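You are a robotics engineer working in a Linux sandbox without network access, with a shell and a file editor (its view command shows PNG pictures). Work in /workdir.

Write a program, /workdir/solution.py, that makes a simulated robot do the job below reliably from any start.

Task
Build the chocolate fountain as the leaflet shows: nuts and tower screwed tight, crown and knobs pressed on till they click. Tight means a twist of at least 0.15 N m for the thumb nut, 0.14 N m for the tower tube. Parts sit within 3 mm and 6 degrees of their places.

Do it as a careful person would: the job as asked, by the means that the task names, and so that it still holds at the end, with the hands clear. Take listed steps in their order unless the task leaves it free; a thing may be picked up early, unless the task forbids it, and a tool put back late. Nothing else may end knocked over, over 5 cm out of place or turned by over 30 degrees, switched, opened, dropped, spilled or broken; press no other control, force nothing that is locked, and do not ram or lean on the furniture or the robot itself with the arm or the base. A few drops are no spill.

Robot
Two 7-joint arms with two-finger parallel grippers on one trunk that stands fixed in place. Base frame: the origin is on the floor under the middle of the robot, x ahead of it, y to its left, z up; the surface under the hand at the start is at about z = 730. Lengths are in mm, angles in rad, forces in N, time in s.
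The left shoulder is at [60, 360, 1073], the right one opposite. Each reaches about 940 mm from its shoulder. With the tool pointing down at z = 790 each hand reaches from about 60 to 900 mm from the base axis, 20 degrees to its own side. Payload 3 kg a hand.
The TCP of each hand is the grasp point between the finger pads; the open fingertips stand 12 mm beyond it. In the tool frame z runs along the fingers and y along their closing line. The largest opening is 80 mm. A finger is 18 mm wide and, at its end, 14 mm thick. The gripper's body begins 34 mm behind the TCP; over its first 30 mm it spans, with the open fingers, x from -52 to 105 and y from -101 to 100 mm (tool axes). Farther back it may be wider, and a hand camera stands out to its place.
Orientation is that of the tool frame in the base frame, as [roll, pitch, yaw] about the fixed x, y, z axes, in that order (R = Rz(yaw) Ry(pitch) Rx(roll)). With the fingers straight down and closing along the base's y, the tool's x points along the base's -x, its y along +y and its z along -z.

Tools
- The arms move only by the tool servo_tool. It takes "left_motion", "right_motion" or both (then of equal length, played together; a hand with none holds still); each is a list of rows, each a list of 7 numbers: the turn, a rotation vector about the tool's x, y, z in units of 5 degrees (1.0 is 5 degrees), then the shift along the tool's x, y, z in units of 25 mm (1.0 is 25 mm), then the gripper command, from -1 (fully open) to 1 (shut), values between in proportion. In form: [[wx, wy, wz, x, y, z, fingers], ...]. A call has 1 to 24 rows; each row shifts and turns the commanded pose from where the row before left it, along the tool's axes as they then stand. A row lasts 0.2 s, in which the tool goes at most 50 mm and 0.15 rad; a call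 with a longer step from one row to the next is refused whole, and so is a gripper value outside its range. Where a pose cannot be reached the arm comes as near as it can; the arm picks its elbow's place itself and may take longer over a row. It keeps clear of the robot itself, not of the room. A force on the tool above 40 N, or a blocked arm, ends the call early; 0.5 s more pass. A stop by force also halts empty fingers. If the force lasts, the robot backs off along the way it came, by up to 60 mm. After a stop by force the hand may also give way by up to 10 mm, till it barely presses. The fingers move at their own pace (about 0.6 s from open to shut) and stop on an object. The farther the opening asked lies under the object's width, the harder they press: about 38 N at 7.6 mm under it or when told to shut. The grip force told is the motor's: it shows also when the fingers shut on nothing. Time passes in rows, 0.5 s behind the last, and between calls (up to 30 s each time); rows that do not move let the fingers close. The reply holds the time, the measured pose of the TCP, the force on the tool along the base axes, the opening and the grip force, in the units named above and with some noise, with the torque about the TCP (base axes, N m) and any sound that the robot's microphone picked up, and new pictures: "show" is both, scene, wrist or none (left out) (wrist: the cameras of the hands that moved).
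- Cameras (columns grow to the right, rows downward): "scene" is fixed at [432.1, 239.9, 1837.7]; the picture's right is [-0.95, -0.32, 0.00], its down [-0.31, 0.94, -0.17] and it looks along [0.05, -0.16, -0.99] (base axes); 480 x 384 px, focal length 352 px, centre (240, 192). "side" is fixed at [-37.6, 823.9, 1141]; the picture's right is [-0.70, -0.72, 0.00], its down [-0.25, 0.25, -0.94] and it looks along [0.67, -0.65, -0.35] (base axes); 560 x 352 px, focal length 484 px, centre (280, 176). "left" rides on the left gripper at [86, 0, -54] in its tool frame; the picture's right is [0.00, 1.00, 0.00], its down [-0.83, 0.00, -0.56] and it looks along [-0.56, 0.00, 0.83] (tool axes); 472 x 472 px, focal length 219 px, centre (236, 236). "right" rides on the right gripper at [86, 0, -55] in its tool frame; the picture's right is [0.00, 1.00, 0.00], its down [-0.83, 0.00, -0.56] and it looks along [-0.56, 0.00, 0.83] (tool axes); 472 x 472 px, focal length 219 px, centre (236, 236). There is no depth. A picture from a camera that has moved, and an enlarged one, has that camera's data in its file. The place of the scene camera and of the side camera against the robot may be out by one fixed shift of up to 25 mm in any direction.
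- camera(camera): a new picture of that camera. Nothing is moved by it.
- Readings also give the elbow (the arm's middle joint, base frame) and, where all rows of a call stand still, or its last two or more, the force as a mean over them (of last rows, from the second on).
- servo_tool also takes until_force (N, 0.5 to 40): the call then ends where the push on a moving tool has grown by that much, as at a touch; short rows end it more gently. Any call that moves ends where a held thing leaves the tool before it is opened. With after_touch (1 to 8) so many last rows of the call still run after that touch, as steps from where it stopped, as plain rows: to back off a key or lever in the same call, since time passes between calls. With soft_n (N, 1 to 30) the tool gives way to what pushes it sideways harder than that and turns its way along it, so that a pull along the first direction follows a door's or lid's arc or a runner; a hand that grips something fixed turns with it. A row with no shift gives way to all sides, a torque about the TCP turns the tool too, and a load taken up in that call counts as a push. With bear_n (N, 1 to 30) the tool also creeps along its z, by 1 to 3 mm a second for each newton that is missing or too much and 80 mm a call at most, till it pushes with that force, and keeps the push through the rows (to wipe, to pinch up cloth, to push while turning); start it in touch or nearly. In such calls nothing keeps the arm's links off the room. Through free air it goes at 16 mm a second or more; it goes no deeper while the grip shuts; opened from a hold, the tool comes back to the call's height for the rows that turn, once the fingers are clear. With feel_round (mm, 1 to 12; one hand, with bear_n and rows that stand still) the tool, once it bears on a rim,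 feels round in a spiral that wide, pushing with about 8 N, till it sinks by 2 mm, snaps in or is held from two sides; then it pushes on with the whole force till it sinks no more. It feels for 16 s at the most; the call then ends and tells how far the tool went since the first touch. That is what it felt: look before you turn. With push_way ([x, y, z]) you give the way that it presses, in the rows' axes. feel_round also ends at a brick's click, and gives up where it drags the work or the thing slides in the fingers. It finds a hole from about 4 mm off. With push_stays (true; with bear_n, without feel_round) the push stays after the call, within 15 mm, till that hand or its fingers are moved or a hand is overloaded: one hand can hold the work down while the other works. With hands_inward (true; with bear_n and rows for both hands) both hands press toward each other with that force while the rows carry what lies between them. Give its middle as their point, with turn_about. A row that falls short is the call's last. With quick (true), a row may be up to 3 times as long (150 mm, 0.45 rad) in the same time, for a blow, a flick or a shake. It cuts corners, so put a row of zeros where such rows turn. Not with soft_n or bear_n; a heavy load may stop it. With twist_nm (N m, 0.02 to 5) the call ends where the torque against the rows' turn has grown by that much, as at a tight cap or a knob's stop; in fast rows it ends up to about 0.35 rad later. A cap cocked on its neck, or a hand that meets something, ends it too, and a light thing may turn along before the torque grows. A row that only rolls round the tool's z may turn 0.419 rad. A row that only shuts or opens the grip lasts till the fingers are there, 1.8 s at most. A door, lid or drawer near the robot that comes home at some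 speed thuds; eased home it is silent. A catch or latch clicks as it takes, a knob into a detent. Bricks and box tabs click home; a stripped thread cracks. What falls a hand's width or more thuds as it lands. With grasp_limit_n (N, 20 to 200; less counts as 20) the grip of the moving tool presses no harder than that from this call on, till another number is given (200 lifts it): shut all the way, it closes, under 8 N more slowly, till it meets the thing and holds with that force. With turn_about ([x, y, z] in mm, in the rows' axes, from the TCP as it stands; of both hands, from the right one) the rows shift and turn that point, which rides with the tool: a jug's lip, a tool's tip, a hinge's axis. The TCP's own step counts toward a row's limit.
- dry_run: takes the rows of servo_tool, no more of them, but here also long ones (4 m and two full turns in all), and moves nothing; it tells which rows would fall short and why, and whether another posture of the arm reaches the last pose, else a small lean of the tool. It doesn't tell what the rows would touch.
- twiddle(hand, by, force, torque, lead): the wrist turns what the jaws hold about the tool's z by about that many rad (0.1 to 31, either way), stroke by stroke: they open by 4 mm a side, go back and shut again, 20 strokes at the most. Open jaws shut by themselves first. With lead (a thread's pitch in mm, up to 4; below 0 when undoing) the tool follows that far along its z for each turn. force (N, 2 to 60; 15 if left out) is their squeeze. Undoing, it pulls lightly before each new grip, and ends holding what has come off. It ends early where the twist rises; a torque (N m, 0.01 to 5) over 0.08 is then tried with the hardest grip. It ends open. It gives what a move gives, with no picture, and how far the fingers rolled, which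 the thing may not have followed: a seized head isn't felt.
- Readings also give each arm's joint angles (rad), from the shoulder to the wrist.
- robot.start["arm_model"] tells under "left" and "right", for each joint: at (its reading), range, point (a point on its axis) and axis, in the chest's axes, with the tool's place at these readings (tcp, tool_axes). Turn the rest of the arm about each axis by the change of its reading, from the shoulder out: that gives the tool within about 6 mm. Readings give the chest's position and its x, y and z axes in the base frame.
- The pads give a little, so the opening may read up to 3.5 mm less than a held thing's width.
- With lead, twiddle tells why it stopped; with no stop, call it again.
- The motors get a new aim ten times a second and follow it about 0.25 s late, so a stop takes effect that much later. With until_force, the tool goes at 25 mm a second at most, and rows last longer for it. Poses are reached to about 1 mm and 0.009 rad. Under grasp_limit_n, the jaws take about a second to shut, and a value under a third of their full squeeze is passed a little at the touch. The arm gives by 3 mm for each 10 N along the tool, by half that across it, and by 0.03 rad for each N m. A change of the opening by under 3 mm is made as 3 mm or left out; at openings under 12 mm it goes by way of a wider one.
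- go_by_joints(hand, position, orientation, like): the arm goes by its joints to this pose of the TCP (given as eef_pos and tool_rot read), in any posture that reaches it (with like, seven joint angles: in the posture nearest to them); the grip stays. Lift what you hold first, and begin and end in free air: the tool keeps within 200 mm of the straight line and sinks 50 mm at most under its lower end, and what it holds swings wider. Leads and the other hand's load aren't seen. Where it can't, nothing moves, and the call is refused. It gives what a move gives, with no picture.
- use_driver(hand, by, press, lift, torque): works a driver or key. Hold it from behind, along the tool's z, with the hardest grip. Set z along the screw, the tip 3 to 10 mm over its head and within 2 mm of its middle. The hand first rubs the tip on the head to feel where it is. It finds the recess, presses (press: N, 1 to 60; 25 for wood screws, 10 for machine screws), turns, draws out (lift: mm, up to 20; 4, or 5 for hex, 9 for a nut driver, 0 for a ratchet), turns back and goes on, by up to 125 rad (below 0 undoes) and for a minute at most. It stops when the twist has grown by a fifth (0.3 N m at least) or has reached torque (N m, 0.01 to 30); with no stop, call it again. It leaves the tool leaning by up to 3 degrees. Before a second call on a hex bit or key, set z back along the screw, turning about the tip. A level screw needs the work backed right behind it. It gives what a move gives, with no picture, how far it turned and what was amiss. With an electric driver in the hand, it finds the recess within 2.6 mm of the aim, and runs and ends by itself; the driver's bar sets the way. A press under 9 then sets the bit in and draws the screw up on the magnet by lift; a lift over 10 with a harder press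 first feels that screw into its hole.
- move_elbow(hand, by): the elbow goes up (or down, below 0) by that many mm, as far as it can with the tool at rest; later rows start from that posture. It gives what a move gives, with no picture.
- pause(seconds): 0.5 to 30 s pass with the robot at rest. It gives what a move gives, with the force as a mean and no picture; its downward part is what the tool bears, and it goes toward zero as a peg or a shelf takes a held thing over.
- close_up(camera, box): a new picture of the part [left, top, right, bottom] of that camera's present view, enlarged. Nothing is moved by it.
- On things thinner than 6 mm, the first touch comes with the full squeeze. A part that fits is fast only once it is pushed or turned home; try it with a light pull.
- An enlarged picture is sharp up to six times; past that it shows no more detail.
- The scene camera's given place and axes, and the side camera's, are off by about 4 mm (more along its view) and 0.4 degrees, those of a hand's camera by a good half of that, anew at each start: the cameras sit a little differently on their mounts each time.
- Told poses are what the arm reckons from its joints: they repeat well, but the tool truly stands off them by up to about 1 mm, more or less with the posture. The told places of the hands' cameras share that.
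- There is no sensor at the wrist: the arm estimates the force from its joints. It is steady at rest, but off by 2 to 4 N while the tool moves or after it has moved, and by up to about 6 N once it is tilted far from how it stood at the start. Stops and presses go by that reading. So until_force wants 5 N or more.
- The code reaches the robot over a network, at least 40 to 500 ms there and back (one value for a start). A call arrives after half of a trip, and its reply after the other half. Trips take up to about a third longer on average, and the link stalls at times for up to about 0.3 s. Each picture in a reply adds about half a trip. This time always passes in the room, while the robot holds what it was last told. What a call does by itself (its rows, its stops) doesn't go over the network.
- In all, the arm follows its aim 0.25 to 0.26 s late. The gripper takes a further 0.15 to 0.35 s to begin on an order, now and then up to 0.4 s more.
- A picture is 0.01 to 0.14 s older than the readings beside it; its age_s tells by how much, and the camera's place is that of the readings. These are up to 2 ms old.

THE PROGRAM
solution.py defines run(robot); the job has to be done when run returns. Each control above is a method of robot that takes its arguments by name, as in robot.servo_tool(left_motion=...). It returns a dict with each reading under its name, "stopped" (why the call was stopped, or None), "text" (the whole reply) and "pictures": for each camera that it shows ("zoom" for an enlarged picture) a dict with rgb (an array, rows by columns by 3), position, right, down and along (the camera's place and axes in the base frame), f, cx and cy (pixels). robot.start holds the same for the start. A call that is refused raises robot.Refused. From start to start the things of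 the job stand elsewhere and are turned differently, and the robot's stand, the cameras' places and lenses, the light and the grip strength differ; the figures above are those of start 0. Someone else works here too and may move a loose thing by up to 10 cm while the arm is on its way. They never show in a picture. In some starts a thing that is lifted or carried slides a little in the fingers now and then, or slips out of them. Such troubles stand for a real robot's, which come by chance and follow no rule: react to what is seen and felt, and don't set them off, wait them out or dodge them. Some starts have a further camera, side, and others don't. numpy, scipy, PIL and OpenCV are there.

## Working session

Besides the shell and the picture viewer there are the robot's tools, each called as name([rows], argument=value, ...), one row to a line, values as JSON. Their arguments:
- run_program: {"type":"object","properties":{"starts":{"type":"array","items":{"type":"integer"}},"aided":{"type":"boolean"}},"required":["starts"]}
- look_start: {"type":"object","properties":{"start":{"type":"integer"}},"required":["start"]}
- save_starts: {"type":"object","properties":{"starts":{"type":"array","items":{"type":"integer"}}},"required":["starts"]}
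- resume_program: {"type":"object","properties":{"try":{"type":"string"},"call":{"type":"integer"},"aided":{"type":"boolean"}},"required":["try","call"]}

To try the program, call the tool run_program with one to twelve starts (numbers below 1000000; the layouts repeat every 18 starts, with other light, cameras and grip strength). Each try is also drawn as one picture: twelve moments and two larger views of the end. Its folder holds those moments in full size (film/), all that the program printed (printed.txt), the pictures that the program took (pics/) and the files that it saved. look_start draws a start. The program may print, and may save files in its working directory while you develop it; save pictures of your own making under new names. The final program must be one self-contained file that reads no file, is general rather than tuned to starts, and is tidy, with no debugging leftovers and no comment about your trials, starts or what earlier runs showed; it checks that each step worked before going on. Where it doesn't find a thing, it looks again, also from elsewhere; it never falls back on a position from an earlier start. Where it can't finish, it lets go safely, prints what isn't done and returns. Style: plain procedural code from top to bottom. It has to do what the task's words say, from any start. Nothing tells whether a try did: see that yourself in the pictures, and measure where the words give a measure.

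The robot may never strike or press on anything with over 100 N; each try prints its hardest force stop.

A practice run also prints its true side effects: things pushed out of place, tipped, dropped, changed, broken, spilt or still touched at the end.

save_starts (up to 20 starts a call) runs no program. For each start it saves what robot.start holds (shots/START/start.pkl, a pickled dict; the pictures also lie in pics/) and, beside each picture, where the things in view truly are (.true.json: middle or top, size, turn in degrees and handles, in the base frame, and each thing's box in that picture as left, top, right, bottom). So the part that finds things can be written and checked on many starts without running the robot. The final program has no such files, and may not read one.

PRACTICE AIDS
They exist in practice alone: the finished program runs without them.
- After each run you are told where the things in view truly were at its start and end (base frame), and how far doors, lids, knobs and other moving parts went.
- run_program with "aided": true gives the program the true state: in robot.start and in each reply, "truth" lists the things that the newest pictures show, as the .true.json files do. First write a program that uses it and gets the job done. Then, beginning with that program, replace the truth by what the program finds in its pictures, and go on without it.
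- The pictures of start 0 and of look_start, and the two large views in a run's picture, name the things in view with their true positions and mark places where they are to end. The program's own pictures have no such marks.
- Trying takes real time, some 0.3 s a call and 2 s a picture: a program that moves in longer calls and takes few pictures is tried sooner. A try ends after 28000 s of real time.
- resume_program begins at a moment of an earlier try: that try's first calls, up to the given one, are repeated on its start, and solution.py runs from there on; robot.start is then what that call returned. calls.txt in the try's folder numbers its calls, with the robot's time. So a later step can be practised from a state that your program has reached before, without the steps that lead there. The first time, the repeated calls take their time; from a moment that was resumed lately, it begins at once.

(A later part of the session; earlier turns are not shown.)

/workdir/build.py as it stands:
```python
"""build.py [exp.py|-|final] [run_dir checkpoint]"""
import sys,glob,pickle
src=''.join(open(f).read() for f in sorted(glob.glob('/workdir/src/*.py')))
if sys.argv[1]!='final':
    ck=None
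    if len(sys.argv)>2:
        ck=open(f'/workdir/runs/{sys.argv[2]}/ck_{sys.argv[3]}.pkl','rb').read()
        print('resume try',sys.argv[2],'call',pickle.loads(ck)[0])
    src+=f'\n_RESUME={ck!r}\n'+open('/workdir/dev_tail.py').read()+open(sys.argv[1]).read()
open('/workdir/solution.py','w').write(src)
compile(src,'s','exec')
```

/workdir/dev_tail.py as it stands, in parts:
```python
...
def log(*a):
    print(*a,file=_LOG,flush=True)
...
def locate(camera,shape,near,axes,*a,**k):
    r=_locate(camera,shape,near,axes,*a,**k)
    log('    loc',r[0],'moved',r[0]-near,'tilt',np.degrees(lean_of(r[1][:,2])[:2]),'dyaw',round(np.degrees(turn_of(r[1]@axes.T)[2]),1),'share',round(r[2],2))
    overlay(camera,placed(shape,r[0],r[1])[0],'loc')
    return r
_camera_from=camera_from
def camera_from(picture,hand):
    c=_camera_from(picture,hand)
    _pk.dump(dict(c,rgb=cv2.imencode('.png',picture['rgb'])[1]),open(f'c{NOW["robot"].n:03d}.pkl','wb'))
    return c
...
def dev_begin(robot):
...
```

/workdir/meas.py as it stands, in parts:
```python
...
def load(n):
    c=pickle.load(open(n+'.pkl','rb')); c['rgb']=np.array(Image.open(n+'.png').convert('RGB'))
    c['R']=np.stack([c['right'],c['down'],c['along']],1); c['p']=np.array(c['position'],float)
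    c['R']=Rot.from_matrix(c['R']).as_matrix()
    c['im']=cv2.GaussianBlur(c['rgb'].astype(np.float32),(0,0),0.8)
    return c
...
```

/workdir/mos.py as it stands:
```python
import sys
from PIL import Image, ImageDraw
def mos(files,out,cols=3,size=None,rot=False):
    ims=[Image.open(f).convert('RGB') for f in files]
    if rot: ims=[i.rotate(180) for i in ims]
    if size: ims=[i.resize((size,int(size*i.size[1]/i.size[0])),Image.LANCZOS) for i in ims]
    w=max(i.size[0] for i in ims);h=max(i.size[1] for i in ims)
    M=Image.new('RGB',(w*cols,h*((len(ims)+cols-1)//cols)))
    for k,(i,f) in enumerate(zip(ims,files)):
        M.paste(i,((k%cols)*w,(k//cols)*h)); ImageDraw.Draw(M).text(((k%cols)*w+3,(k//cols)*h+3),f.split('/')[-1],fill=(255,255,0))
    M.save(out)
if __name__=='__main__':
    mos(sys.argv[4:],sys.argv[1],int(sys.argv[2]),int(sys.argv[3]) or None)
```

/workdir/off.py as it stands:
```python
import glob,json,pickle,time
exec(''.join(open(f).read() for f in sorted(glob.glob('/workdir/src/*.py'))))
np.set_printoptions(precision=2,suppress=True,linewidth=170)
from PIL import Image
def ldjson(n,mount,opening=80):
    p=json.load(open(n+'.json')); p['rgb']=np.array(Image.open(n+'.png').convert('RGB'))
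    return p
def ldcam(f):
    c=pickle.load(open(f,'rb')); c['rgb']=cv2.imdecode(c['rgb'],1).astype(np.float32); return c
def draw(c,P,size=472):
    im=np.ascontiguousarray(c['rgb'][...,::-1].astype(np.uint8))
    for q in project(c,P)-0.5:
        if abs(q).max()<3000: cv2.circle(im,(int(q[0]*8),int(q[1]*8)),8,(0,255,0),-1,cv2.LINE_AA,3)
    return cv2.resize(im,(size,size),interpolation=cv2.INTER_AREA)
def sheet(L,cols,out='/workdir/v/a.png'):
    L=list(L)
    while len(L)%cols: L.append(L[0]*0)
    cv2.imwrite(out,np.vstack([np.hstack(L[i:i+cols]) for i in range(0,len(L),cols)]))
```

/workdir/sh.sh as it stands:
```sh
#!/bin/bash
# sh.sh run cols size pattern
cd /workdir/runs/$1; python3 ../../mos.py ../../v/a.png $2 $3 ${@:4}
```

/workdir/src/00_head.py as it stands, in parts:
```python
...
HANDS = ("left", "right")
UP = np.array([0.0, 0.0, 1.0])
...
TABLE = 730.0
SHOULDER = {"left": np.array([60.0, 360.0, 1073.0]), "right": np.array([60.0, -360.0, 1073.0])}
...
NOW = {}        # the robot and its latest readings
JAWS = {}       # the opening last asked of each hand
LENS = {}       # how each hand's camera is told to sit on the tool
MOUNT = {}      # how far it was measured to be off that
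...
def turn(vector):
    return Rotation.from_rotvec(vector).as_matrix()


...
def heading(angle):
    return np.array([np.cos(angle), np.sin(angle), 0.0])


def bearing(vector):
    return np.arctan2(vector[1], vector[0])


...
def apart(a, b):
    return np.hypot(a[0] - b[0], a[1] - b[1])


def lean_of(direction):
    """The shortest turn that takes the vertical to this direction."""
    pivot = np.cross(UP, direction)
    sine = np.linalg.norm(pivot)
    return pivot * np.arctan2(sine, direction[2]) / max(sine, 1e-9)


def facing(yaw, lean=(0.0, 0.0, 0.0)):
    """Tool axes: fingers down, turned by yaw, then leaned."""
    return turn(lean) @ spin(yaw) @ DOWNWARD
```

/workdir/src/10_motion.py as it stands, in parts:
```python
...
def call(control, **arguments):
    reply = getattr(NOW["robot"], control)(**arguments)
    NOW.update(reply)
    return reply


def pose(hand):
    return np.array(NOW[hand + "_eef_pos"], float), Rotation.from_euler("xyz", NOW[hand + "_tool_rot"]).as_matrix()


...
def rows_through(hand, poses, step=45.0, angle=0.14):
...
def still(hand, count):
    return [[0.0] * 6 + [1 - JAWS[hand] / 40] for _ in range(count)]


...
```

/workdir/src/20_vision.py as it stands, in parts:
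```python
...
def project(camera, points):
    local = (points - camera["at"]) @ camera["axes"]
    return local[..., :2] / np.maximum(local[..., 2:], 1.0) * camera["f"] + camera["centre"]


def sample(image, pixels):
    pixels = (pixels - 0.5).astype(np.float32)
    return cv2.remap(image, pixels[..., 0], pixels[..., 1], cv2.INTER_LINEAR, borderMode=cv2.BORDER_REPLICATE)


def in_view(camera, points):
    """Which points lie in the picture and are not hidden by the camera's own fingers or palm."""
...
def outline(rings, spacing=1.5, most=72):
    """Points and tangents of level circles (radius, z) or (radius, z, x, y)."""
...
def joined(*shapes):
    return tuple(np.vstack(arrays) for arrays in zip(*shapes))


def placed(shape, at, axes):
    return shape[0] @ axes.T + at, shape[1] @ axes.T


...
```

```bash
cd /workdir; cut -c1-260 runs/013_start0/log.txt | head -32; ./sh.sh 013_start0 3 400 'o03*.jpg' 'o04*.jpg'
```

```text
    loc [546.02 355.07 837.16] moved [ 0.6  -4.06  2.51] tilt [ 0.99 -2.28] dyaw -3.0 share 0.9
#36 servo left=8 t62 [588.2 160.5 837.7] F[-0.9  0.2 -0.8] M[ 0.08  0.16 -0.15] o3.0 g38.4 
    loc [671.23 148.33 813.15] moved [ 0.23  0.19 -0.09] tilt [ 0.18 -0.06] dyaw -0.0 share 0.9
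#38 servo left=1 t63 [588.8 160.9 832. ] F[-0.7  0.1 -2.1] M[0.07 0.23 0.07] o3.0 g37.7 
#39 servo left=1 t64 [588.8 160.9 832.2] F[-0.8  0.1 -2. ] M[0.08 0.21 0.07] o3.0 g38.3 
#40 servo left=1 t65 [588.3 160.2 833. ] F[-0.9  0.2 -1.8] M[-0.02  0.3  -0.1 ] o3.0 g37.7 
held [-0.05 -0.57 78.39]
#41 servo left=9 until_force=6 t68 [587.5 160.2 804.7] F[ 0.4  1.2 -3.1] M[-0.09  0.29 -0.15] o3.0 g38.3 stopped in row 9 (left hand): the force on the tool changed by as much as was asked; the commanded pose now lies on the row's line, as far along as the too
held [-0.87 -0.57 50.01]
    loc [670.55 148.03 780.48] moved [0.11 0.17 0.54] tilt [-0.06 -0.14] dyaw 0.1 share 0.78
=== checkpoint basin_down call 42
#43 servo left=1 t70 [587.8 160.1 804.8] F[-2.4  0.8 -0.1] M[-0.06 -0.17 -0.14] o22.1 g0.0 
#44 servo left=1 t71 [576.2 161.5 842.3] F[ 0.   0.  -0.8] M[ 0.03  0.17 -0.19] o22.1 g0.0 
#45 servo left=13 t74 [671.9 148.8 870.6] F[-0.7 -0.7  1.2] M[-0.05  0.03 -0.11] o79.9 g0.0 
    loc [670.8  147.34 780.08] moved [-0.51 -1.09  0.15] tilt [-0.28  0.07] dyaw 0.2 share 0.92
=== checkpoint basin call 46
#47 servo left=9 t78 [851.6 204.3 880.3] F[-0.3 -0.3  0. ] M[-0.03 -0.18 -0.23] o44.9 g0.1 left hand out of reach, approached as far as the arm can: row 7 (row 7: the arm is stretched; short by 25.0 mm and 0.035 rad)
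    loc [808.34 210.59 729.99] moved [ 0.34 -0.41 -0.01] tilt [0. 0.] dyaw -0.0 share 1.0
#49 servo left=4 t80 [808.5 210.2 761.9] F[0.9 1.2 5.8] M[-0.02  0.71 -0.04] o44.9 g0.0 
#50 servo left=1 t81 [808.3 210.5 760.8] F[0.9 0.9 8.9] M[-0.01  0.69  0.04] o44.9 g0.1 
#51 servo left=1 t82 [809.1 211.3 760.5] F[ 3.8 -1.  10.5] M[ 0.19  1.24 -0.01] o44.9 g0.1 
#52 servo left=1 t83 [808.4 211.  760. ] F[ 5.8 -0.5 12.2] M[ 0.19  1.52 -0.11] o44.9 g0.1 
#53 servo left=1 t84 [807.9 211.  759.8] F[ 5.2  0.2 12.5] M[ 0.19  1.5  -0.19] o44.9 g0.0 
#54 servo left=2 until_force=10 t85 [809.7 212.6 752.1] F[-1.4 -0.2  0.9] M[ 0.06  0.03 -0.17] o44.9 g0.1 stopped in row 2 (left hand): the force on the tool changed by as much as was asked; the commanded pose now lies on the row's line, as far along as the to
#55 servo left=1 grasp_limit_n=20 t88 [809.4 212.  752.5] F[-1.5 -0.4  0.4] M[ 0.07  0.01 -0.12] o0.0 g24.1 
#56 servo left=2 t89 [809.3 212.8 793.1] F[-0.3  1.2  0. ] M[-0.1   0.06  0.03] o0.0 g24.0 
    loc [807.71 213.24 769.53] moved [-0.58  0.34 -1.07] tilt [0.05 2.61] dyaw 0.0 share 0.0
#58 servo left=6 t92 [736.9 128.2 869.2] F[-1.2  0.2  1.7] M[-0.04 -0.07 -0.08] o0.0 g24.1 
    loc [671.17 148.45 729.92] moved [-0.14  0.02 -0.01] tilt [-0. -0.] dyaw 0.2 share 0.74
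#60 servo left=2 t93 [670.9 148.7 832.5] F[-1.3  0.9  1.6] M[-0.02 -0.01 -0.22] o0.0 g23.6 
#61 servo left=1 t94 [672.5 148.3 832.8] F[-0.6  0.8  0.5] M[-0.13  0.14 -0.19] o0.0 g24.1 
#62 servo left=1 t95 [671.  147.9 832.3] F[-0.2  0.2 -0.5] M[-0.02  0.18 -0.33] o0.0 g24.3 
```

View /workdir/v/a.png

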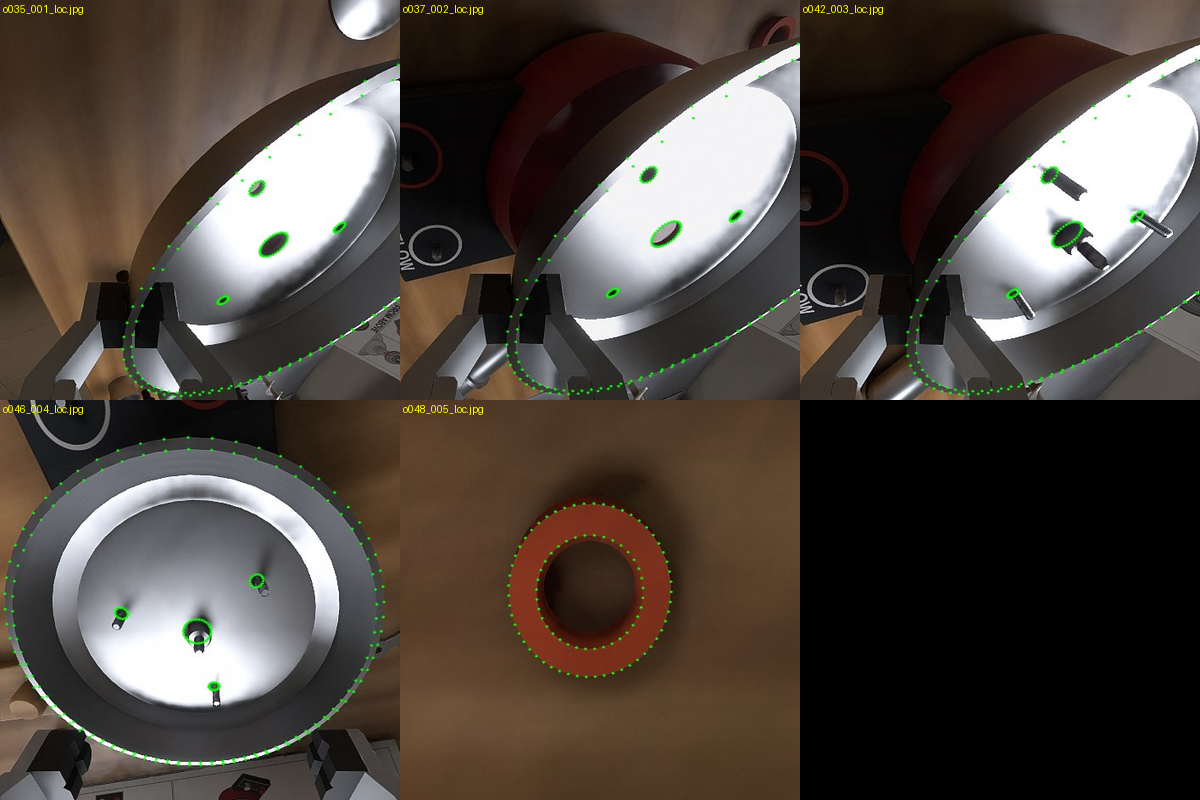

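```bash
cd /workdir; cat >> off.py <<'E'
def truth(s):
    th={}
    for f in glob.glob(f'/workdir/shots/{s%18}/pics/*.true.json'):
        for t in json.load(open(f))['things']: th[(t['name'],tuple(t['centre']))]=t
    return list(th.values())
E
cat > t4.py <<'E'
exec(open('off.py').read())
def survey_cam(s,h):
    T=pickle.load(open(f'runs/008_start{s}/survey.pkl','rb'))[h]
    p=dict(T[0],rgb=np.vstack([np.hstack([T[0]['rgb'],T[1]['rgb']]),np.hstack([T[2]['rgb'],T[3]['rgb']])]))
    A=np.column_stack([p['right'],p['down'],p['along']]); R=Rotation.from_matrix(A@np.array([[0,1,0],[-0.8275,0,-0.5615],[-0.5615,0,0.8275]]))
    NOW.update({h+'_eef_pos':p['position']-R.apply([86,0,-54.5]),h+'_tool_rot':R.as_euler('xyz'),h+'_opening':80}); MOUNT[h]=np.zeros(6)
    return camera_from(p,h)
if __name__=='__main__':
  L=[]
  for s in (1,2,4,7,9,11,13,16):
    xs,ys=np.arange(1150,250,-3.),np.arange(750,-700,-3.)
    g=np.stack(np.broadcast_arrays(xs[:,None],ys[None],730.),-1); im=0
    for h,m in (('left',ys>30),('right',ys<=30)):
        c=survey_cam(s,h); im=im+sample(cv2.GaussianBlur(c['rgb'],(0,0),1.2),project(c,g))*(in_view(c,g)*m)[...,None]
    L.append(im[...,::-1].astype(np.uint8))
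  sheet(L,3)
  for s in range(18):
    b=[t for t in truth(s) if t['name']=='fountain base'][0]; y=np.radians(b['yaw']+90); ax=np.array(b['centre'])+31*heading(y)
    print(s,ax[:2].round(),b['yaw']+90,[round(apart(ax,SHOULDER[h])) for h in HANDS],[round(apart(ax-114*heading(y),SHOULDER[h])) for h in HANDS])
E
python3 t4.py
```

```text
0 [670. 148.] -3.0 [646, 794] [537, 715]
1 [720. -65.] 8.0 [785, 723] [702, 614]
2 [646.  35.] -10.0 [670, 706] [563, 629]
3 [566.  -1.] 0.0 [622, 620] [533, 532]
4 [520. 155.] 4.0 [503, 691] [406, 614]
5 [658. -32.] 1.0 [715, 682] [624, 583]
6 [618. -36.] -4.0 [684, 645] [590, 554]
7 [558.  -7.] 176.0 [619, 611] [717, 702]
8 [610.  55.] -2.0 [629, 689] [530, 605]
9 [716.  -1.] 0.0 [749, 748] [651, 650]
10 [532. -14.] -1.0 [602, 586] [516, 500]
11 [640. 118.] 0.0 [628, 752] [525, 668]
12 [543.  28.] 6.0 [586, 620] [505, 527]
13 [659.  95.] 1.0 [655, 752] [554, 663]
14 [637.  14.] 4.0 [673, 688] [583, 590]
15 [597. -34.] 2.0 [666, 628] [581, 532]
16 [713.  -2.] 6.0 [746, 745] [656, 641]
17 [719.  85.] -16.0 [714, 795] [601, 727]
```

View /workdir/v/a.png

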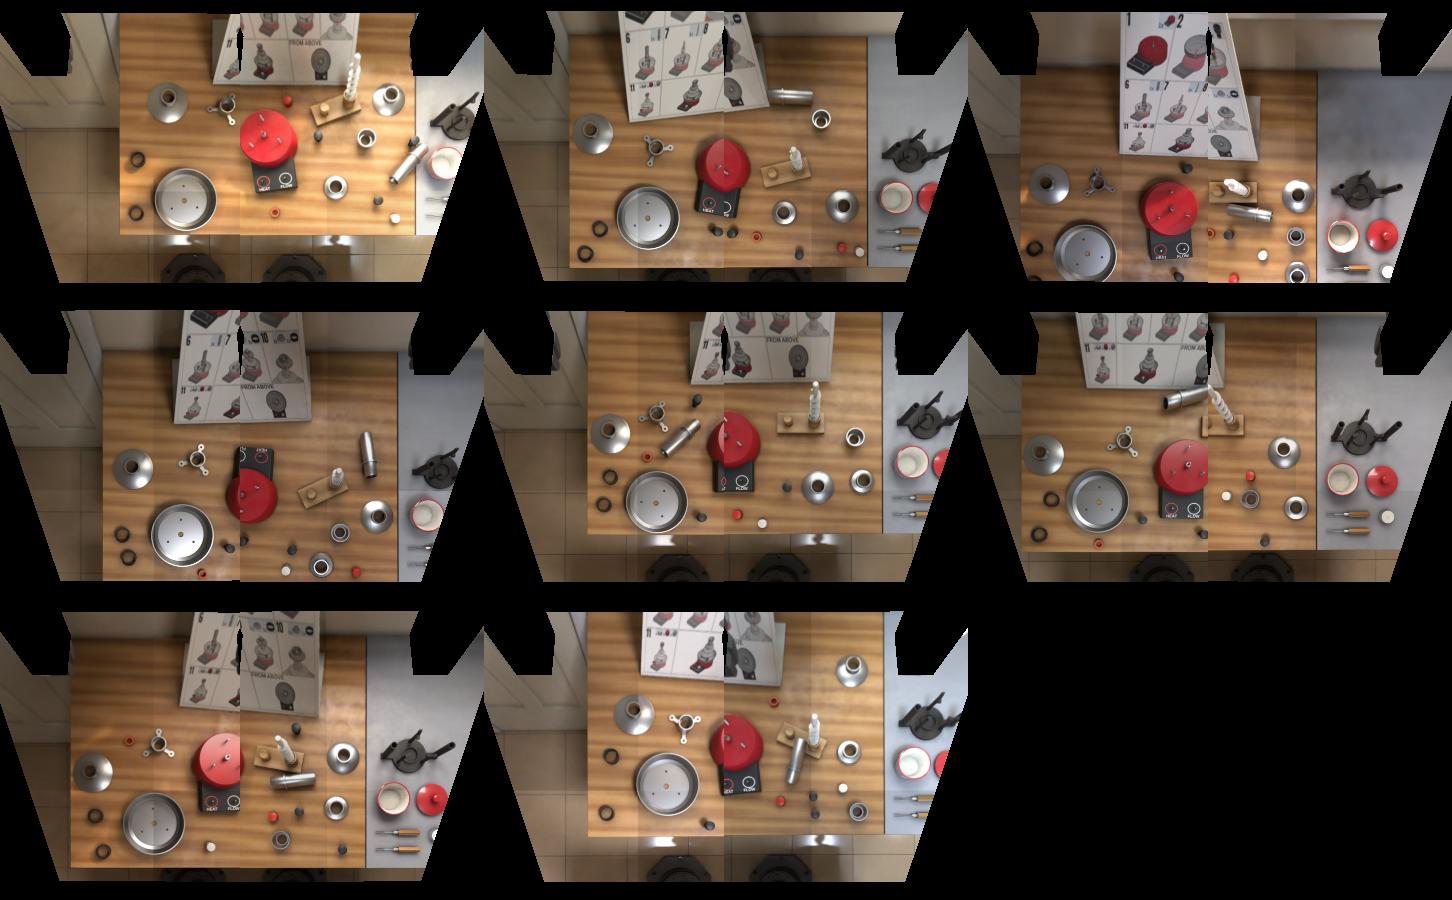

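```bash
cd /workdir
cat exp_common.py > e4.py; cat >> e4.py <<'E'
def run(robot):
    dev_begin(robot)
    for h in HANDS:
        p=NOW['pictures'][h]; at,axes=pose(h)
        LENS[h]={'at':(np.array(p['position'])-at)@axes,'axes':axes.T@np.column_stack([p['right'],p['down'],p['along']]),'f':p['f'],'centre':np.array([p['cx'],p['cy']],float),'size':np.array(p['rgb'].shape[1::-1],float)}
        MOUNT[h]=np.zeros(6); JAWS[h]=80.
    R=facing(0,(0,0.15,0)); out={h:[] for h in HANDS}
    for dx,dy in ((90,0),(0,90),(0,0)):
        rows={h:rows_through(h,[(np.array([450+dx,y+np.sign(y)*dy,1230])-R@LENS[h]['at'],R)]) for h,y in (('left',280),('right',-220))}
        n=max(map(len,rows.values()))
        r=call('servo_tool',show='wrist',**{h+'_motion':rows[h]+still(h,n-len(rows[h])) for h in HANDS})
        for h in HANDS: out[h].append(_camera_from(r['pictures'][h],h))
    for h in HANDS:
        T=[call('close_up',camera=h,box=[x,y,x+170,y+170])['pictures']['zoom'] for y in (0,170) for x in (66,236)]
        out[h].append(_camera_from(dict(T[0],rgb=np.vstack([np.hstack([T[0]['rgb'],T[1]['rgb']]),np.hstack([T[2]['rgb'],T[3]['rgb']])])),h))
        for c in out[h]: c['rgb']=c['rgb'].astype(np.uint8)
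    _pk.dump((out,LENS),open('survey.pkl','wb'))
    for h in HANDS: log(h,[j['range'] for j in robot.start['arm_model'][h]['joints']] if 'joints' in robot.start['arm_model'][h] else robot.start['arm_model'][h])
E
python3 build.py e4.py
```

```text
(no output)
```

run_program(starts=[0,19,20,29,31,34])

```text
start 0: the program ran to its end; ended at 10 s after 11 calls; force stops 0; side effects: none; picture: runs/014_start0/film.png
truly, at the start (base frame, mm): fountain base middle [639.0, 150.0, 767.0], turned -93.0 degrees; fountain basin middle [546.0, 359.0, 746.0], turned -90.0 degrees; shaft seal middle [808.0, 211.0, 734.0], turned -132.0 degrees; tower foot middle [747.0, 308.0, 741.0], turned -159.0 degrees; auger middle [700.0, -89.0, 814.0], turned -97.0 degrees; large tier middle [717.0, 490.0, 743.0], turned -103.0 degrees; spacer sleeve middle [448.0, 507.0, 737.0], turned 115.0 degrees; medium tier middle [731.0, -229.0, 742.0], turned 170.0 degrees; spacer sleeve middle [581.0, 494.0, 737.0], turned 118.0 degrees; small tier middle [483.0, -222.0, 741.0], turned 45.0 degrees; thumb nut middle [491.0, 191.0, 745.0], turned 139.0 degrees; thumb nut middle [482.0, 239.0, 745.0], turned 177.0 degrees; thumb nut middle [485.0, -94.0, 745.0], turned 112.0 degrees; tower tube middle [563.0, -50.0, 750.0], turned 117.0 degrees; crown middle [447.0, -18.0, 745.0], turned -8.0 degrees; heat knob middle [490.0, 59.0, 739.0], turned 150.0 degrees
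truly, at the end (base frame, mm): fountain base middle [639.0, 150.0, 767.0], turned -93.0 degrees; fountain basin middle [546.0, 359.0, 746.0], turned -90.0 degrees; shaft seal middle [808.0, 211.0, 734.0], turned -132.0 degrees; tower foot middle [747.0, 308.0, 741.0], turned -159.0 degrees; auger middle [700.0, -89.0, 814.0], turned -97.0 degrees; large tier middle [717.0, 490.0, 743.0], turned -103.0 degrees; spacer sleeve middle [448.0, 507.0, 737.0], turned 115.0 degrees; medium tier middle [731.0, -229.0, 742.0], turned 170.0 degrees; spacer sleeve middle [581.0, 494.0, 737.0], turned 118.0 degrees; small tier middle [483.0, -222.0, 741.0], turned 45.0 degrees; thumb nut middle [491.0, 191.0, 745.0], turned 139.0 degrees; thumb nut middle [482.0, 239.0, 745.0], turned 177.0 degrees; thumb nut middle [485.0, -94.0, 745.0], turned 112.0 degrees; tower tube middle [563.0, -50.0, 750.0], turned 117.0 degrees; crown middle [447.0, -18.0, 745.0], turned -8.0 degrees; heat knob middle [490.0, 59.0, 739.0], turned 150.0 degrees

start 19: the program ran to its end; ended at 8 s after 11 calls; force stops 0; side effects: none; picture: runs/014_start19/film.png
truly, at the start (base frame, mm): fountain base middle [689.0, -69.0, 767.0], turned -82.0 degrees; fountain basin middle [549.0, 199.0, 746.0], turned -87.0 degrees; shaft seal middle [515.0, -78.0, 734.0], turned 11.0 degrees; tower foot middle [821.0, 90.0, 741.0], turned 0.0 degrees; auger middle [836.0, -294.0, 814.0], turned -69.0 degrees; large tier middle [842.0, 248.0, 743.0], turned 13.0 degrees; spacer sleeve middle [509.0, 341.0, 737.0], turned -60.0 degrees; medium tier middle [853.0, -415.0, 742.0], turned -153.0 degrees; spacer sleeve middle [670.0, 336.0, 737.0], turned -91.0 degrees; small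 tier middle [589.0, -257.0, 741.0], turned -112.0 degrees; thumb nut middle [548.0, -378.0, 745.0], turned -27.0 degrees; thumb nut middle [733.0, -206.0, 745.0], turned -22.0 degrees; thumb nut middle [719.0, -481.0, 745.0], turned 96.0 degrees; tower tube middle [654.0, -465.0, 750.0], turned -164.0 degrees; crown middle [725.0, -343.0, 745.0], turned 175.0 degrees; heat knob middle [842.0, -115.0, 739.0], turned -162.0 degrees
truly, at the end (base frame, mm): fountain base middle [689.0, -69.0, 767.0], turned -82.0 degrees; fountain basin middle [549.0, 199.0, 746.0], turned -87.0 degrees; shaft seal middle [515.0, -78.0, 734.0], turned 11.0 degrees; tower foot middle [821.0, 90.0, 741.0], turned 0.0 degrees; auger middle [836.0, -294.0, 814.0], turned -69.0 degrees; large tier middle [842.0, 248.0, 743.0], turned 13.0 degrees; spacer sleeve middle [509.0, 341.0, 737.0], turned -60.0 degrees; medium tier middle [853.0, -415.0, 742.0], turned -153.0 degrees; spacer sleeve middle [670.0, 336.0, 737.0], turned -91.0 degrees; small tier middle [589.0, -257.0, 741.0], turned -112.0 degrees; thumb nut middle [548.0, -378.0, 745.0], turned -27.0 degrees; thumb nut middle [733.0, -206.0, 745.0], turned -22.0 degrees; thumb nut middle [719.0, -481.0, 745.0], turned 96.0 degrees; tower tube middle [654.0, -465.0, 750.0], turned -164.0 degrees; crown middle [725.0, -343.0, 745.0], turned 175.0 degrees; heat knob middle [842.0, -115.0, 739.0], turned -162.0 degrees

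start 20: the program ran to its end; ended at 7 s after 11 calls; force stops 0; side effects: none; picture: runs/014_start20/film.png
truly, at the start (base frame, mm): fountain base middle [615.0, 40.0, 767.0], turned -100.0 degrees; fountain basin middle [496.0, 259.0, 746.0], turned -90.0 degrees; shaft seal middle [440.0, -63.0, 734.0], turned -67.0 degrees; tower foot middle [688.0, 240.0, 741.0], turned 68.0 degrees; auger middle [640.0, -191.0, 814.0], turned -77.0 degrees; large tier middle [746.0, 422.0, 743.0], turned 102.0 degrees; spacer sleeve middle [461.0, 399.0, 737.0], turned 167.0 degrees; medium tier middle [530.0, -321.0, 742.0], turned -35.0 degrees; spacer sleeve middle [388.0, 442.0, 737.0], turned -84.0 degrees; small tier middle [511.0, -147.0, 741.0], turned -69.0 degrees; thumb nut middle [452.0, 2.0, 745.0], turned 120.0 degrees; thumb nut middle [457.0, 61.0, 745.0], turned -161.0 degrees; thumb nut middle [389.0, -192.0, 745.0], turned 171.0 degrees; tower tube middle [847.0, -170.0, 750.0], turned -1.0 degrees; crown middle [777.0, -257.0, 745.0], turned 114.0 degrees; heat knob middle [407.0, -317.0, 739.0], turned 49.0 degrees
truly, at the end (base frame, mm): fountain base middle [615.0, 40.0, 767.0], turned -100.0 degrees; fountain basin middle [496.0, 259.0, 746.0], turned -90.0 degrees; shaft seal middle [440.0, -63.0, 734.0], turned -67.0 degrees; tower foot middle [688.0, 240.0, 741.0], turned 68.0 degrees; auger middle [640.0, -191.0, 814.0], turned -77.0 degrees; large tier middle [746.0, 422.0, 743.0], turned 102.0 degrees; spacer sleeve middle [461.0, 399.0, 737.0], turned 167.0 degrees; medium tier middle [530.0, -321.0, 742.0], turned -35.0 degrees; spacer sleeve middle [388.0, 442.0, 737.0], turned -84.0 degrees; small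 tier middle [511.0, -147.0, 741.0], turned -69.0 degrees; thumb nut middle [452.0, 2.0, 745.0], turned 120.0 degrees; thumb nut middle [457.0, 61.0, 745.0], turned -161.0 degrees; thumb nut middle [389.0, -192.0, 745.0], turned 171.0 degrees; tower tube middle [847.0, -170.0, 750.0], turned -1.0 degrees; crown middle [777.0, -257.0, 745.0], turned 114.0 degrees; heat knob middle [407.0, -317.0, 739.0], turned 49.0 degrees

start 29: the program ran to its end; ended at 11 s after 11 calls; force stops 0; side effects: none; picture: runs/014_start29/film.png
truly, at the start (base frame, mm): fountain base middle [609.0, 118.0, 767.0], turned -90.0 degrees; fountain basin middle [546.0, 359.0, 746.0], turned -90.0 degrees; shaft seal middle [421.0, 359.0, 734.0], turned 38.0 degrees; tower foot middle [731.0, 282.0, 741.0], turned -105.0 degrees; auger middle [767.0, -52.0, 814.0], turned -91.0 degrees; large tier middle [685.0, 526.0, 743.0], turned -88.0 degrees; spacer sleeve middle [449.0, 535.0, 737.0], turned -60.0 degrees; medium tier middle [691.0, -200.0, 742.0], turned -34.0 degrees; spacer sleeve middle [552.0, 499.0, 737.0], turned 71.0 degrees; small tier middle [524.0, -235.0, 741.0], turned -84.0 degrees; thumb nut middle [493.0, 232.0, 745.0], turned -49.0 degrees; thumb nut middle [452.0, 56.0, 745.0], turned 36.0 degrees; thumb nut middle [426.0, -145.0, 745.0], turned -41.0 degrees; tower tube middle [844.0, 109.0, 750.0], turned -15.0 degrees; crown middle [548.0, -104.0, 745.0], turned 179.0 degrees; heat knob middle [616.0, -102.0, 739.0], turned 21.0 degrees
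truly, at the end (base frame, mm): fountain base middle [609.0, 118.0, 767.0], turned -90.0 degrees; fountain basin middle [546.0, 359.0, 746.0], turned -90.0 degrees; shaft seal middle [421.0, 359.0, 734.0], turned 38.0 degrees; tower foot middle [731.0, 282.0, 741.0], turned -105.0 degrees; auger middle [767.0, -52.0, 814.0], turned -91.0 degrees; large tier middle [685.0, 526.0, 743.0], turned -88.0 degrees; spacer sleeve middle [449.0, 535.0, 737.0], turned -60.0 degrees; medium tier middle [691.0, -200.0, 742.0], turned -34.0 degrees; spacer sleeve middle [552.0, 499.0, 737.0], turned 71.0 degrees; small tier middle [524.0, -235.0, 741.0], turned -84.0 degrees; thumb nut middle [493.0, 232.0, 745.0], turned -49.0 degrees; thumb nut middle [452.0, 56.0, 745.0], turned 36.0 degrees; thumb nut middle [426.0, -145.0, 745.0], turned -41.0 degrees; tower tube middle [844.0, 109.0, 750.0], turned -15.0 degrees; crown middle [548.0, -104.0, 745.0], turned 179.0 degrees; heat knob middle [616.0, -102.0, 739.0], turned 21.0 degrees

start 31: the program ran to its end; ended at 7 s after 11 calls; force stops 0; side effects: none; picture: runs/014_start31/film.png
truly, at the start (base frame, mm): fountain base middle [628.0, 94.0, 767.0], turned -89.0 degrees; fountain basin middle [481.0, 290.0, 746.0], turned -86.0 degrees; shaft seal middle [727.0, 363.0, 734.0], turned -36.0 degrees; tower foot middle [724.0, 276.0, 741.0], turned -91.0 degrees; auger middle [661.0, -129.0, 814.0], turned -100.0 degrees; large tier middle [633.0, 475.0, 743.0], turned -88.0 degrees; spacer sleeve middle [397.0, 441.0, 737.0], turned 117.0 degrees; medium tier middle [676.0, -278.0, 742.0], turned 26.0 degrees; spacer sleeve middle [503.0, 464.0, 737.0], turned 143.0 degrees; small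 tier middle [526.0, -258.0, 741.0], turned 13.0 degrees; thumb nut middle [515.0, -151.0, 745.0], turned 123.0 degrees; thumb nut middle [751.0, -142.0, 745.0], turned 122.0 degrees; thumb nut middle [407.0, -275.0, 745.0], turned -34.0 degrees; tower tube middle [604.0, -134.0, 750.0], turned -162.0 degrees; crown middle [435.0, -100.0, 745.0], turned 95.0 degrees; heat knob middle [499.0, -73.0, 739.0], turned -60.0 degrees
truly, at the end (base frame, mm): fountain base middle [628.0, 94.0, 767.0], turned -89.0 degrees; fountain basin middle [481.0, 290.0, 746.0], turned -86.0 degrees; shaft seal middle [727.0, 363.0, 734.0], turned -36.0 degrees; tower foot middle [724.0, 276.0, 741.0], turned -91.0 degrees; auger middle [661.0, -129.0, 814.0], turned -100.0 degrees; large tier middle [633.0, 475.0, 743.0], turned -88.0 degrees; spacer sleeve middle [397.0, 441.0, 737.0], turned 117.0 degrees; medium tier middle [676.0, -278.0, 742.0], turned 26.0 degrees; spacer sleeve middle [503.0, 464.0, 737.0], turned 143.0 degrees; small tier middle [526.0, -258.0, 741.0], turned 13.0 degrees; thumb nut middle [515.0, -151.0, 745.0], turned 123.0 degrees; thumb nut middle [751.0, -142.0, 745.0], turned 122.0 degrees; thumb nut middle [407.0, -275.0, 745.0], turned -34.0 degrees; tower tube middle [604.0, -134.0, 750.0], turned -162.0 degrees; crown middle [435.0, -100.0, 745.0], turned 95.0 degrees; heat knob middle [499.0, -73.0, 739.0], turned -60.0 degrees

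start 34: the program ran to its end; ended at 14 s after 11 calls; force stops 0; side effects: none; picture: runs/014_start34/film.png
truly, at the start (base frame, mm): fountain base middle [682.0, -5.0, 767.0], turned -84.0 degrees; fountain basin middle [596.0, 209.0, 746.0], turned -90.0 degrees; shaft seal middle [848.0, -115.0, 734.0], turned 25.0 degrees; tower foot middle [764.0, 155.0, 741.0], turned 87.0 degrees; auger middle [713.0, -234.0, 813.0], turned -114.0 degrees; large tier middle [810.0, 303.0, 743.0], turned -94.0 degrees; spacer sleeve middle [514.0, 384.0, 737.0], turned 106.0 degrees; medium tier middle [943.0, -349.0, 742.0], turned -3.0 degrees; spacer sleeve middle [683.0, 370.0, 737.0], turned 71.0 degrees; small tier middle [694.0, -339.0, 741.0], turned -178.0 degrees; thumb nut middle [479.0, 89.0, 745.0], turned 22.0 degrees; thumb nut middle [560.0, -231.0, 745.0], turned -102.0 degrees; thumb nut middle [508.0, -237.0, 745.0], turned 179.0 degrees; tower tube middle [659.0, -181.0, 754.0], turned -132.0 degrees; crown middle [516.0, -361.0, 745.0], turned 80.0 degrees; heat knob middle [547.0, -134.0, 739.0], turned 37.0 degrees
truly, at the end (base frame, mm): fountain base middle [682.0, -5.0, 767.0], turned -84.0 degrees; fountain basin middle [596.0, 209.0, 746.0], turned -90.0 degrees; shaft seal middle [848.0, -115.0, 734.0], turned 25.0 degrees; tower foot middle [764.0, 155.0, 741.0], turned 87.0 degrees; auger middle [713.0, -234.0, 813.0], turned -114.0 degrees; large tier middle [810.0, 303.0, 743.0], turned -94.0 degrees; spacer sleeve middle [514.0, 384.0, 737.0], turned 106.0 degrees; medium tier middle [943.0, -349.0, 742.0], turned -3.0 degrees; spacer sleeve middle [683.0, 370.0, 737.0], turned 71.0 degrees; small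 tier middle [694.0, -339.0, 741.0], turned -178.0 degrees; thumb nut middle [479.0, 89.0, 745.0], turned 22.0 degrees; thumb nut middle [560.0, -231.0, 745.0], turned -102.0 degrees; thumb nut middle [508.0, -237.0, 745.0], turned 179.0 degrees; tower tube middle [659.0, -181.0, 754.0], turned -132.0 degrees; crown middle [516.0, -361.0, 745.0], turned 80.0 degrees; heat knob middle [547.0, -134.0, 739.0], turned 37.0 degrees
```

```bash
cd /workdir; grep -v '^#' runs/014_start0/log.txt | head -1 | cut -c1-900; cat > src/40_survey.py <<'E'
# ---------------------------------------------------------------- surveying the table

def raised_points(cameras):
    """Points of whatever stands above the table, from three pictures taken a little apart."""
    greys = []
    for camera in cameras:
        light = np.log(camera["rgb"] + 20)
        greys.append(cv2.GaussianBlur(light, (0, 0), 0.8) - cv2.GaussianBlur(light, (0, 0), 5))
    first = cameras[0]
    rows, columns = first["rgb"].shape[:2]
    pixels = np.stack(np.meshgrid(np.arange(columns), np.arange(int(0.8 * rows))), -1) + 0.5
    rays = (np.dstack([(pixels - first["centre"]) / first["f"], np.ones(pixels.shape[:2])]) @ first["axes"].T)
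    rays = (rays / np.maximum(-rays[..., 2:], 0.05)).astype(np.float32)
    depths = (first["at"][2] - TABLE) / np.arange(0.38, 2.6, 0.025)
    own = sample(greys[0], pixels)
    costs = np.zeros((len(depths), *pixels.shape[:2]), np.float32)
    for cost, depth in zip(costs, depths):
        for camera, grey in zip(cameras[1:], greys[1:]):
            cost += cv2.blur(abs(sample(grey, project(camera, first["at"] + rays * depth)) - own).sum(2), (7, 7))
    best = costs.argmin(0)
    points = first["at"] + rays * depths[best][..., None]
    rival = np.where(abs(np.arange(len(depths))[:, None, None] - best) > 3, costs, np.inf).min(0)
    sure = (costs.min(0) + 0.02 < 0.6 * rival) & (abs(cv2.medianBlur(best.astype(np.uint8), 5) - best) < 2)
    for camera in cameras:
        sure &= in_view(camera, points)
    sure = cv2.morphologyEx(sure.astype(np.uint8), cv2.MORPH_OPEN, np.ones((3, 3))) > 0
    return points[sure & (points[..., 2] > TABLE + 18)]


E
cat > t5.py <<'E'
exec(open('off.py').read())
def sv(s):
    out,L=pickle.load(open(f'runs/014_start{s}/survey.pkl','rb'))
    for h in out:
        for c in out[h]: c['rgb']=c['rgb'].astype(np.float32)
    LENS.update(L); return out
if __name__=='__main__':
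  L=[]
  for s in (0,19,20,29,31,34):
    out=sv(s); k=2.6
    xs,ys=np.arange(1150,200,-k),np.arange(650,-700,-k)
    g=np.stack(np.broadcast_arrays(xs[:,None],ys[None],730.),-1); im=0;P=[]
    for h,m in (('left',ys>30),('right',ys<=30)):
        c=out[h][3]; im=im+sample(cv2.GaussianBlur(c['rgb'],(0,0),1.2),project(c,g))*(in_view(c,g)*m)[...,None]
        t=time.time(); P.append(raised_points([out[h][2],out[h][0],out[h][1]])); print(len(P[-1]),round(time.time()-t,1))
    im=np.ascontiguousarray(np.repeat(im.mean(2,keepdims=True)*.6,3,2).astype(np.uint8)); P=np.vstack(P); P=P[np.argsort(P[:,2])]
    col=cv2.applyColorMap(np.clip((P[:,2]-730)/250*255,0,255).astype(np.uint8)[:,None],cv2.COLORMAP_JET)[:,0]
    i,j=((1150-P[:,0])/k).astype(int),((650-P[:,1])/k).astype(int); ok=(i>=0)&(i<len(xs))&(j>=0)&(j<len(ys))
    im[i[ok],j[ok]]=col[ok]; L.append(im)
  sheet(L,3)
E
python3 t5.py
```

```text
left {'at': [0.05149, -0.71576, 0.01536, 2.692, 0.01117, 1.16483, 0.05952], 'range': [[-2.86234, 2.86234], [-1.72788, 1.72788], [-2.86234, 2.86234], [0.10472, 3.03687], [-2.86234, 2.86234], [-0.57596, 3.12414], [-3.64774, 2.07694]], 'point': [[60.0, 360.0, 0.0], [60.0, 360.0, 0.0], [-147.1, 370.7, 238.5], [-85.0, 366.2, 292.6], [299.7, 342.7, 216.9], [299.7, 342.7, 216.9], [387.6, 337.5, 109.9]], 'axis': [[0.0, 0.0, -1.0], [0.0515, 0.9987, 0.0], [0.6553, -0.0338, -0.7546], [0.063, 0.998, 0.0101], [-0.9173, 0.054, 0.3946], [0.0587, 0.9983, -0.0002], [-0.0004, 0.0002, 1.0]], 'slides': [False, False, False, False, False, False, False], 'tcp': [387.6, 337.5, 9.9], 'tool_axes': [[-1.0, -0.0008, -0.0004], [-0.0008, 1.0, -0.0002], [0.0004, -0.0002, -1.0]]}
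12702 3.7
14423 3.0
5562 3.4
14903 3.3
12002 3.4
13085 3.5
11788 3.5
11772 3.3
9340 3.0
16331 3.2
8688 2.9
8847 3.0
```

View /workdir/v/a.png

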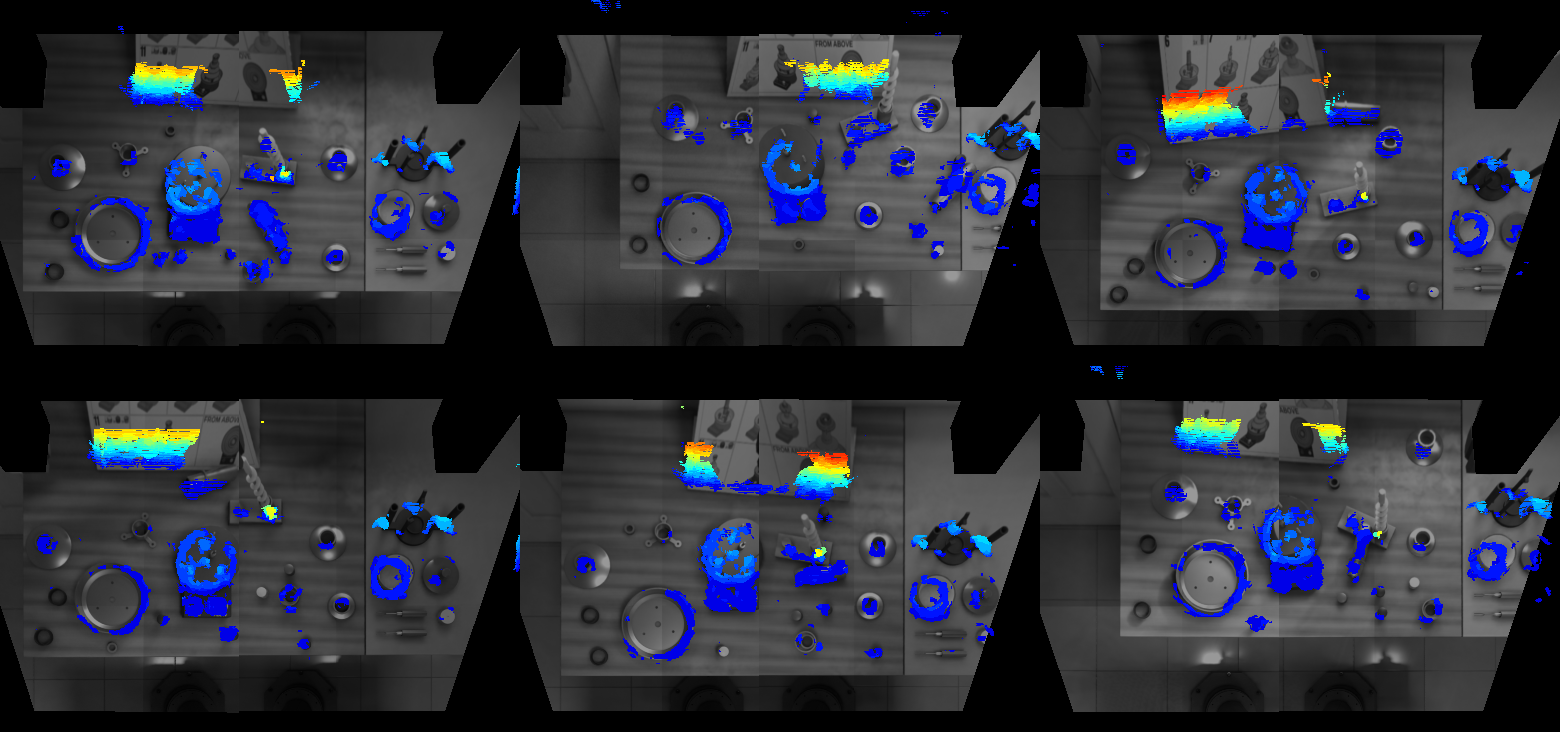

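```bash
cd /workdir; cat > t6.py <<'E'
exec(open('off.py').read())
st=pickle.load(open('runs/010_start0/ck_lifted.pkl','rb'))[1]
def ld(n,h):
    p=pickle.load(open(n+'.pkl','rb')); p['rgb']=np.array(Image.open(n+'.png').convert('RGB')); L=st['LENS'][h]
    A=Rotation.from_matrix(np.column_stack([p['right'],p['down'],p['along']])).as_matrix(); R=A@L['axes'].T; at=np.array(p['position'])-R@L['at']
    NOW.update({h+'_eef_pos':at,h+'_tool_rot':Rotation.from_matrix(R).as_euler('xyz'),h+'_opening':80}); MOUNT.update(st['MOUNT'])
    return camera_from(p,h)
def sides(camera, at, axes, spans):
    eye=(camera["at"]-at)@axes; points=[]
    for radius,low,high in spans:
        for side in (-1,1):
            out=heading(bearing(eye)+side*np.arccos(min(radius/np.hypot(*eye[:2]),1)))*radius
            points+=[out+UP*z for z in np.linspace(low,high,int((high-low)/2.5)+2)]
    return np.array(points),np.tile(UP,(len(points),1))
if __name__=='__main__':
  L=[]
  for k in ('top','obl'):
    c=ld(f'runs/004_start0/tube_{k}','right'); print(c['at'])
    best=None
    for a in (27,207):
        d=heading(np.radians(a))*np.cos(.05)-UP*np.sin(.05); A=turn(lean_of(d)); at=np.array([563,-50,750])-62*d
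        sh=joined(sides(c,at,A,[(17.5,12,36),(17.5,46,122)]),outline([(21.5,40),(21.5,43),(17.5,0),(17.5,124)]))
        r=locate(c,sh,at,A,(6,6,1,0,0,.1)); print(a,r[0],r[1][:,2],r[2])
        if best is None or r[2]>best[0][2]: best=(r,sh)
    L.append(draw(c,placed(best[1],*best[0][:2])[0],700))
  c=ld('runs/004_start0/auger_obl','right'); at=np.array([700,-89,730.]); print(c['at'])
  L.append(draw(c,placed(joined(sides(c,at,np.eye(3),[(6,127,153)]),outline([(5,155),(17,42),(14,42),(12.5,120)])),at,np.eye(3))[0],700))
  im=cv2.imread('runs/004_start0/auger_side.png'); L.append(cv2.resize(im[:300,130:430],(700,700),interpolation=cv2.INTER_CUBIC))
  sheet(L,2)
E
python3 t6.py
```

```text
[565.1  -49.61 975.51]
27 [510.68 -83.68 752.84] [ 0.84  0.55 -0.05] 0.30213903743315507
207 [615.16 -17.4  753.02] [-0.84 -0.54 -0.05] 0.18983957219251338
[395.88 -49.08 938.32]
27 [510.25 -85.75 753.1 ] [ 0.82  0.56 -0.05] 0.46524064171123
207 [621.42 -21.92 753.25] [-0.87 -0.49 -0.05] 0.18181818181818182
[ 533.59  -88.79 1001.44]
```

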